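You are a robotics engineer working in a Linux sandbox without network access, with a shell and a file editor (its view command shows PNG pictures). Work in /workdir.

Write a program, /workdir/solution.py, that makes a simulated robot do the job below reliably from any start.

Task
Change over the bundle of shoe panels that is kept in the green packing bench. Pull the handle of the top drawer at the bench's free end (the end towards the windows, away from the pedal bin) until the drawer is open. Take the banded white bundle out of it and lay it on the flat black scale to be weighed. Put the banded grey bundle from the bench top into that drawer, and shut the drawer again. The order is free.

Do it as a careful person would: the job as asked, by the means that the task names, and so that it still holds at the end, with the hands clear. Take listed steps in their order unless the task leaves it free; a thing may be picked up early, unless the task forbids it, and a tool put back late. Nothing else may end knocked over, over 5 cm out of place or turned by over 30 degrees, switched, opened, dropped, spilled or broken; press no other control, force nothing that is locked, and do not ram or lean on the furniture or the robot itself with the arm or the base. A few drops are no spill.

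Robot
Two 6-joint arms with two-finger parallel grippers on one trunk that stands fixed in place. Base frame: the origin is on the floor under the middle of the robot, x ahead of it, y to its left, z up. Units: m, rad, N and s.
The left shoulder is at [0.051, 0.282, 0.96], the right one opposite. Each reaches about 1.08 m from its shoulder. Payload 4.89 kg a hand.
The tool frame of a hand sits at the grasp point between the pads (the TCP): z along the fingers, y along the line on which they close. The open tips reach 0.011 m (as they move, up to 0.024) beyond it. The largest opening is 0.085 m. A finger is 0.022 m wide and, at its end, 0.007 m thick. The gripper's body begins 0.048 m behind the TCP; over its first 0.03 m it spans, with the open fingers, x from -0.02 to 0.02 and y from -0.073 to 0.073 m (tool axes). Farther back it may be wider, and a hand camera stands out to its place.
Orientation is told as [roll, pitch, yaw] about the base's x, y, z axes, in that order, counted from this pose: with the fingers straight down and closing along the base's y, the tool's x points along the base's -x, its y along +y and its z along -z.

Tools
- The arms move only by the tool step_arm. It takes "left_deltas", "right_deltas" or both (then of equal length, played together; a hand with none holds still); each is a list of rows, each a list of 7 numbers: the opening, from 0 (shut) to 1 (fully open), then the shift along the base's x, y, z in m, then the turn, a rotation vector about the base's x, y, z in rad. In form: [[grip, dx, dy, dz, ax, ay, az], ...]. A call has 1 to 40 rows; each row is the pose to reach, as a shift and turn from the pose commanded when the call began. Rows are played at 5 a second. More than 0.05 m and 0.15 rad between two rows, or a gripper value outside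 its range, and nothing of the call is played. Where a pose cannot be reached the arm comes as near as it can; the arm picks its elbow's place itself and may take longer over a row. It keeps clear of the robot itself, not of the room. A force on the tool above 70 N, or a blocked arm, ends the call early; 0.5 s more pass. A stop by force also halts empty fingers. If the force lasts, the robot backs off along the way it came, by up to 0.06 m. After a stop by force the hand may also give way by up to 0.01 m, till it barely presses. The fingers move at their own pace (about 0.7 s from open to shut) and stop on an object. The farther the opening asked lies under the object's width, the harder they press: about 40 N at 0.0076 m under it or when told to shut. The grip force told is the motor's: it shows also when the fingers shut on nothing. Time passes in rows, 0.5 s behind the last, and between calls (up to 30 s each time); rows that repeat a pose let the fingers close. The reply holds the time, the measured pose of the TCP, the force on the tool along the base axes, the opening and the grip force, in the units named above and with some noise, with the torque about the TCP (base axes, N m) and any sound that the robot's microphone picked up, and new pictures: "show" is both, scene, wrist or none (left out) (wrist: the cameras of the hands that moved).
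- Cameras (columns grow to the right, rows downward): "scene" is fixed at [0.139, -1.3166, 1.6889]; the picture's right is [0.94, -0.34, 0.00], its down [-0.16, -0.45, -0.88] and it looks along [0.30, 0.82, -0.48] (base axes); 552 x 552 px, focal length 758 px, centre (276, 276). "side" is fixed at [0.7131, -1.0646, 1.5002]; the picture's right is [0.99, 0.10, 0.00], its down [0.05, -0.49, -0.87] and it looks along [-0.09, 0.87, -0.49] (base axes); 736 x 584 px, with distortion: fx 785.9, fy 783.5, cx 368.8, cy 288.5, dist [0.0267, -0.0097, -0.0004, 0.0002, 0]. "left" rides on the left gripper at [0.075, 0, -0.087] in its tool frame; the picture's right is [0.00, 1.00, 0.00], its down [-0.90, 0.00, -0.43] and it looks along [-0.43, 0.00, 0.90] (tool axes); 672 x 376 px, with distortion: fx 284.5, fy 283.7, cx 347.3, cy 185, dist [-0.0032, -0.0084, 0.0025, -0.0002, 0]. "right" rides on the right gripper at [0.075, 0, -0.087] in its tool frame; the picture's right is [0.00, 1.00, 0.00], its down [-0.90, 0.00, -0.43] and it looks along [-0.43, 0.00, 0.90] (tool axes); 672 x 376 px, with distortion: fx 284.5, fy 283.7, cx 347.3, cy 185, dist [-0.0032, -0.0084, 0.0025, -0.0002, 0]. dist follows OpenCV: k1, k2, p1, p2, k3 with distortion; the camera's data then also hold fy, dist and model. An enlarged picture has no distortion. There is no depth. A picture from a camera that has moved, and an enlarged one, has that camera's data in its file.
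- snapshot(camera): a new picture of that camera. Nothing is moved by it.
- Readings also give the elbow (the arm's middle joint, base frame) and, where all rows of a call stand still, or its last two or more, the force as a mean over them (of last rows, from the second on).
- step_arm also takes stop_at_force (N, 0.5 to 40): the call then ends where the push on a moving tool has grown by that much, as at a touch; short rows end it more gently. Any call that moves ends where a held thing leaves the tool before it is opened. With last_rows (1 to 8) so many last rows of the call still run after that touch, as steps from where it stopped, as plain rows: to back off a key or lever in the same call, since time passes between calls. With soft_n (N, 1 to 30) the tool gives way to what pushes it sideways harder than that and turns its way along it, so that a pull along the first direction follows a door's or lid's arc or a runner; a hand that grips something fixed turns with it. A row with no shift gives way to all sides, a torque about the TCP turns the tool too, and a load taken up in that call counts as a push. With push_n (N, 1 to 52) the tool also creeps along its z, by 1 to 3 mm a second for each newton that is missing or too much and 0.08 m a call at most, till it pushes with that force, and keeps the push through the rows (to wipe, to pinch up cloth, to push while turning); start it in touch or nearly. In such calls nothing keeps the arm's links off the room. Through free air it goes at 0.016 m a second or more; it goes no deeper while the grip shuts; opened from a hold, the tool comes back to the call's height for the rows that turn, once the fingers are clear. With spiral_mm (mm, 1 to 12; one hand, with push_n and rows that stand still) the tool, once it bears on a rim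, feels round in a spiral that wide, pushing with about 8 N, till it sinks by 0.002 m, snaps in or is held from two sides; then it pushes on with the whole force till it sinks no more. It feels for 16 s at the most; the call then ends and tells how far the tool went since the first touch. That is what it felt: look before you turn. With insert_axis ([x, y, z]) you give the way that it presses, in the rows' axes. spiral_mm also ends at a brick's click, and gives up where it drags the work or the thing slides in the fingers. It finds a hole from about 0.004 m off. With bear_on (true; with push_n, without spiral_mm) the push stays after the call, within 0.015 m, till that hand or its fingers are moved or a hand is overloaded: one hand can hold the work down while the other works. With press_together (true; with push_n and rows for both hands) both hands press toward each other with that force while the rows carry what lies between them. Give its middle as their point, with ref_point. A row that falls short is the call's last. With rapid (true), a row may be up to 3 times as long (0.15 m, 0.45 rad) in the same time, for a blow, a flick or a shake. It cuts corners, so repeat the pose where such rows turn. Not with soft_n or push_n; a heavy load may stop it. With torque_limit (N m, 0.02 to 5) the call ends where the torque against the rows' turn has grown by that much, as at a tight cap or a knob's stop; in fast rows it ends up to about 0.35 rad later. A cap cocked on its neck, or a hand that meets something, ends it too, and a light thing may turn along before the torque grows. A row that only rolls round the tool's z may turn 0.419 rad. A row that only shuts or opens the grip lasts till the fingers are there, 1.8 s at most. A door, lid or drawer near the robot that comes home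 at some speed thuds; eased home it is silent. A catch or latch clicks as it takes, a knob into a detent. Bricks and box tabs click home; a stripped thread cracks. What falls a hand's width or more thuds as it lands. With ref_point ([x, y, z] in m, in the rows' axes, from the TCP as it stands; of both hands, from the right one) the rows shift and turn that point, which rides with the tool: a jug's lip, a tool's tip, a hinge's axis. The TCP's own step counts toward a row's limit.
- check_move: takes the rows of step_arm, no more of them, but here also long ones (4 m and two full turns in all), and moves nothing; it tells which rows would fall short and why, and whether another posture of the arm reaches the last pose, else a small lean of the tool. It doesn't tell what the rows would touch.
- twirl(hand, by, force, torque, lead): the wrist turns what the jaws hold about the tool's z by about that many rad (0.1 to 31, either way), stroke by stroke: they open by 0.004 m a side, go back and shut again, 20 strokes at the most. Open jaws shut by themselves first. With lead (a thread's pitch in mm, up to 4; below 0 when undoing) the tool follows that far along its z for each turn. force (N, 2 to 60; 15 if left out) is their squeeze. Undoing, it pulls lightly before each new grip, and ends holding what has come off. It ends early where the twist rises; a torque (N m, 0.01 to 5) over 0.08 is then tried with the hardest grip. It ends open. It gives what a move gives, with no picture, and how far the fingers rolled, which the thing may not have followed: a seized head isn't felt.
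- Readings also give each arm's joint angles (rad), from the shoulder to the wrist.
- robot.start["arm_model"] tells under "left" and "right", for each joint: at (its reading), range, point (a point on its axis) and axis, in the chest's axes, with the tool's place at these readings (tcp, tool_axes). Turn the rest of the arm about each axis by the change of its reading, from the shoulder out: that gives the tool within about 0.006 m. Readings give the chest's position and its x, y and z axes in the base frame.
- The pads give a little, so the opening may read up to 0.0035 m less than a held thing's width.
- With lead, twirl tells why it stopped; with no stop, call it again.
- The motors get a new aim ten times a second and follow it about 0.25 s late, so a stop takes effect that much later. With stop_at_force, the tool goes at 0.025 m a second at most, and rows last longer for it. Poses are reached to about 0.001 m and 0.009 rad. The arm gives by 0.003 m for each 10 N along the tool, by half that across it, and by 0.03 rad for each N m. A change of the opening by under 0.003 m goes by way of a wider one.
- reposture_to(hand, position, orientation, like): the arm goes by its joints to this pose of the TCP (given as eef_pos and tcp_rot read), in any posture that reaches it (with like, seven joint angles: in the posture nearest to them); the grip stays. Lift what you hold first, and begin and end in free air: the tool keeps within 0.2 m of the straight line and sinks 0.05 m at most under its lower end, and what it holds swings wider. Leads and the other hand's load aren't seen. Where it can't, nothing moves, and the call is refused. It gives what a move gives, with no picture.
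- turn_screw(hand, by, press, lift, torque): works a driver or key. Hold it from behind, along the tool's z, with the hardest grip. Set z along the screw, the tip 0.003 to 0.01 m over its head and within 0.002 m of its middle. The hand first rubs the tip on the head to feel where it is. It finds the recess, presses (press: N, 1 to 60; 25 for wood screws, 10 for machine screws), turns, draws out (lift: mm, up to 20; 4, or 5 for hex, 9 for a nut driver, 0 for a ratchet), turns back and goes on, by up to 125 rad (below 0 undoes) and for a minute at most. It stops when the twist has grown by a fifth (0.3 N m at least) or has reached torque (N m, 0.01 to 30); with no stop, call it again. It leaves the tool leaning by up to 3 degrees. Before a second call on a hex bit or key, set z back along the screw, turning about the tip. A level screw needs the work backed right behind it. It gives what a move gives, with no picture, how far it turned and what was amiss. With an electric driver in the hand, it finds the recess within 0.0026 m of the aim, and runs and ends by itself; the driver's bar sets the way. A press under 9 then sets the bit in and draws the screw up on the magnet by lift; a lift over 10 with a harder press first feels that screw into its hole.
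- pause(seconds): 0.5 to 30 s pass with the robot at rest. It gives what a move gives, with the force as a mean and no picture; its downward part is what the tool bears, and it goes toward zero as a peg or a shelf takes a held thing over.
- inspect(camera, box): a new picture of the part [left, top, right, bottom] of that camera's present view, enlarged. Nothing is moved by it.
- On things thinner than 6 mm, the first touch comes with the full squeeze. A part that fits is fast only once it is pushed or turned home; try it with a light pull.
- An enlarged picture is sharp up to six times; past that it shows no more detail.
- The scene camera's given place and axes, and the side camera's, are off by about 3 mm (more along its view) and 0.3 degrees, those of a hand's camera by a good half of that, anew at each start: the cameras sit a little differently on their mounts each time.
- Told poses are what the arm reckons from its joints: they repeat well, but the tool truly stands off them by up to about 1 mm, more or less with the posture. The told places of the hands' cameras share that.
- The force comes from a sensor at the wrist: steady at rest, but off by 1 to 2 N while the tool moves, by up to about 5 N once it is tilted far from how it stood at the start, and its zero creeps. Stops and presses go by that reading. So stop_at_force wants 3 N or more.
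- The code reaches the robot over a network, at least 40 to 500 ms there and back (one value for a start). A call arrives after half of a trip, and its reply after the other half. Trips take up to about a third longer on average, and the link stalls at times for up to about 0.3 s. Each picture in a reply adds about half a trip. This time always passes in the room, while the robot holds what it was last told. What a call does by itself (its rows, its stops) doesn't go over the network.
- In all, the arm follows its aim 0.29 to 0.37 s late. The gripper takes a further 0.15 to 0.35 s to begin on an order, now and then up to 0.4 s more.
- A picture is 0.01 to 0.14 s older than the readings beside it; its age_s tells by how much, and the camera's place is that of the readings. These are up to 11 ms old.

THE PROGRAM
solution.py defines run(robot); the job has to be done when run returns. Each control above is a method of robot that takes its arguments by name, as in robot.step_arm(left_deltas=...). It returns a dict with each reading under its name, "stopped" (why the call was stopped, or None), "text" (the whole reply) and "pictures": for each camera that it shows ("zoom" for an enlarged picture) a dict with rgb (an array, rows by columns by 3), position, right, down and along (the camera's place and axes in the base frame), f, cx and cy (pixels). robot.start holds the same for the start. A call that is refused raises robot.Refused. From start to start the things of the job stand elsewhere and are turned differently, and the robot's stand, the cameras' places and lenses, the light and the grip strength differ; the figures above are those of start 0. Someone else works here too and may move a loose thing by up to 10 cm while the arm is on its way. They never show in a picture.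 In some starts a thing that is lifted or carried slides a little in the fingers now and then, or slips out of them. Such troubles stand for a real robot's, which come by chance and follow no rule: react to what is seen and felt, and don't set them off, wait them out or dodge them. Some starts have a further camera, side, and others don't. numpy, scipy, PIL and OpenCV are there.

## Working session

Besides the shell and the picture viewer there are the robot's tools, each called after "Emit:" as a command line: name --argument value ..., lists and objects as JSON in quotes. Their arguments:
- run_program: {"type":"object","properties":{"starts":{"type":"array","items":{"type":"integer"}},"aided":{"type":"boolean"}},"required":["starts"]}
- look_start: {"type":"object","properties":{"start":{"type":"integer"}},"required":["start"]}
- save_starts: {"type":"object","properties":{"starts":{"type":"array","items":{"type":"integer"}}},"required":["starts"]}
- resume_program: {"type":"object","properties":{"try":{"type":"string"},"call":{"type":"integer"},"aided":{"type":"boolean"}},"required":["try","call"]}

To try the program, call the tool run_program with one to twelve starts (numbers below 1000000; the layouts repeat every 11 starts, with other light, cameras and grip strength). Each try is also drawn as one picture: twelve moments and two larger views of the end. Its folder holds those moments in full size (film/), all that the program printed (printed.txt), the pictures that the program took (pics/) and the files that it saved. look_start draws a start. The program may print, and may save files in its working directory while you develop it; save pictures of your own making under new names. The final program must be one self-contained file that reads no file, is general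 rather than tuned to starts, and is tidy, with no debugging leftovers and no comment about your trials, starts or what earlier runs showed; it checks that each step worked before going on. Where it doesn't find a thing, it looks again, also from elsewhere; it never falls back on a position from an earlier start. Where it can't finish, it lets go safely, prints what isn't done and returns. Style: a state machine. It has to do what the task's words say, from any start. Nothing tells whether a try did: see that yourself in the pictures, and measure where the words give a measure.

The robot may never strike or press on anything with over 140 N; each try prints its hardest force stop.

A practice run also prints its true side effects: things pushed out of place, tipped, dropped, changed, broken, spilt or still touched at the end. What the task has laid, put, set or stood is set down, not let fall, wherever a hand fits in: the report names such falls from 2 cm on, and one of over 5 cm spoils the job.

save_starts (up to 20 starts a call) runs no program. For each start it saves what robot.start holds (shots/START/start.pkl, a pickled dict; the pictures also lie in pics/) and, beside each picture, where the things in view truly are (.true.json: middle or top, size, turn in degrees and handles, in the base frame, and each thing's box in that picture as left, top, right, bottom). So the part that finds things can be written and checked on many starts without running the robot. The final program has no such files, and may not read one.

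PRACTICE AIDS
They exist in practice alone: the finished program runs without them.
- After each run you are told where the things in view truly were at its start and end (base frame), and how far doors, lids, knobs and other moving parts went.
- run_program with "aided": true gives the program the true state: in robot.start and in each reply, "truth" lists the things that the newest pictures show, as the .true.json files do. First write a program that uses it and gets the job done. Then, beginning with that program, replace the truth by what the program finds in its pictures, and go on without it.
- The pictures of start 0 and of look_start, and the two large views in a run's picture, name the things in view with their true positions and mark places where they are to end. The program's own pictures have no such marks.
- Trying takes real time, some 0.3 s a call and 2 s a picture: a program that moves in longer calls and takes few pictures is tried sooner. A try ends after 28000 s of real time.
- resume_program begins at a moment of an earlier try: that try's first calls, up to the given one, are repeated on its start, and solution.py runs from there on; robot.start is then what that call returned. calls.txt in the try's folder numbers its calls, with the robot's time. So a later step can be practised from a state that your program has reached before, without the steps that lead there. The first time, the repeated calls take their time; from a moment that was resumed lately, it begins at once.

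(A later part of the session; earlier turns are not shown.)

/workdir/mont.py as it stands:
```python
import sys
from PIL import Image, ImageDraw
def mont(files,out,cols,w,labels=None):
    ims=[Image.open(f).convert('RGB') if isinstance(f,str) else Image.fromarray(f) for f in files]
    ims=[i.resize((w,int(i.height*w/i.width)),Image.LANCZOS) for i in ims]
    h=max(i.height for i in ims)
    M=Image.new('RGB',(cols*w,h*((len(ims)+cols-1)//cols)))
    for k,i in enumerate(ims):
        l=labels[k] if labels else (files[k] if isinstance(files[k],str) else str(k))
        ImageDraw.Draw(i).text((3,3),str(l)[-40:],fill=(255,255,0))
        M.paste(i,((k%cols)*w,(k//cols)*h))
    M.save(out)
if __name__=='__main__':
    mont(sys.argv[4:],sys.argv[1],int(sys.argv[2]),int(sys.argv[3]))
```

View /workdir/v/ends.png

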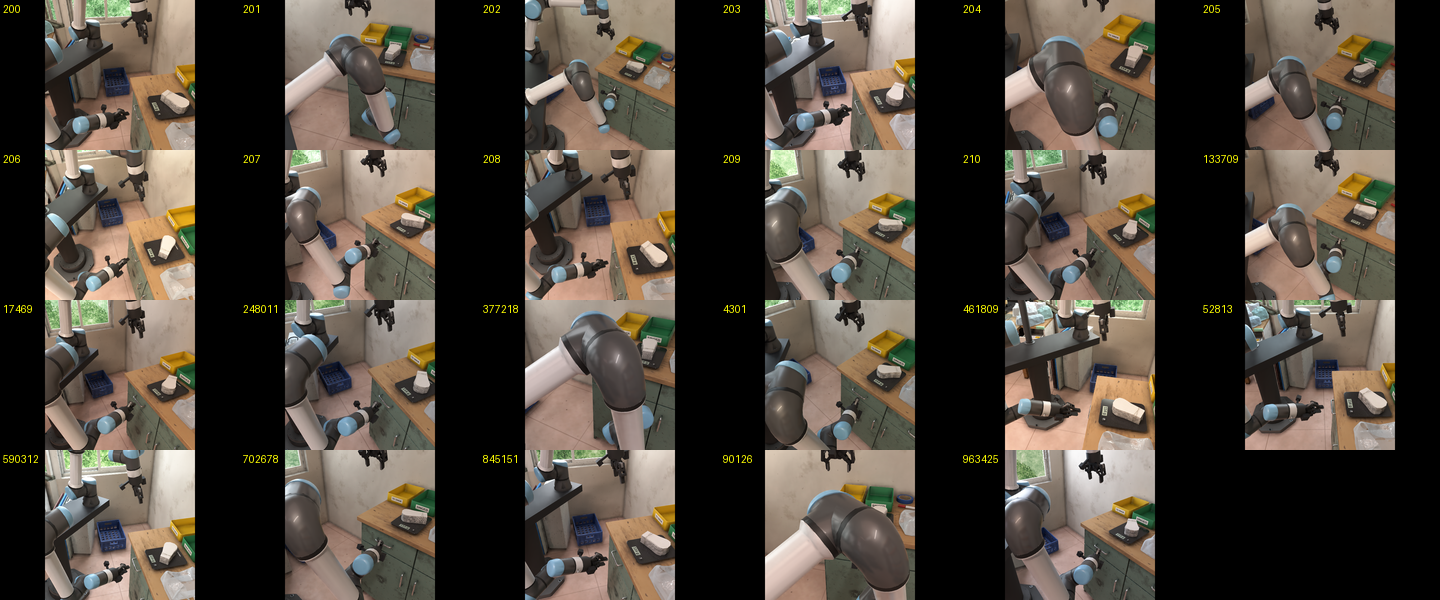

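View /workdir/v/extra.png

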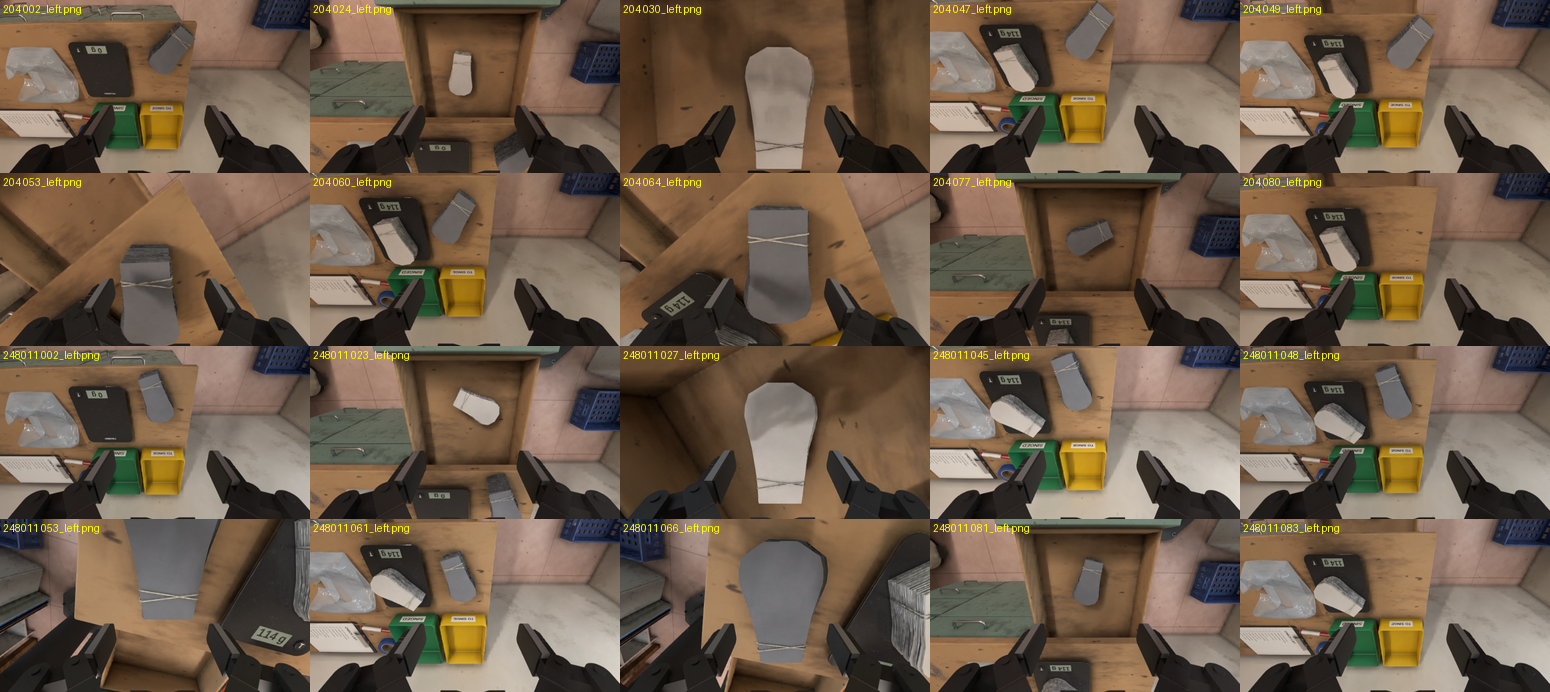

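```bash
cd /workdir && python3 - <<'E'
import glob,cv2
from mont import mont
r='runs/014_start90126/pics/'
fs=sorted(glob.glob(r+'*_left.png'))[-2:]+sorted(glob.glob(r+'*_right.png'))[-1:]
mont([cv2.imread(f)[...,::-1].copy() for f in fs],'v/a.png',3,420,[f.split('/')[-1] for f in fs])
E
```

```text
(no output)
```

View /workdir/v/a.png

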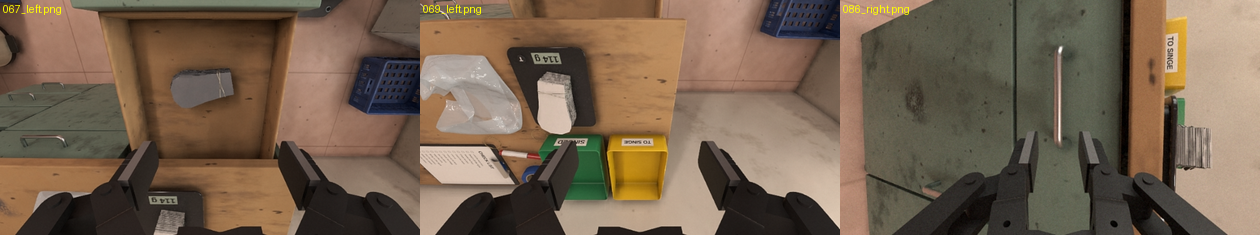

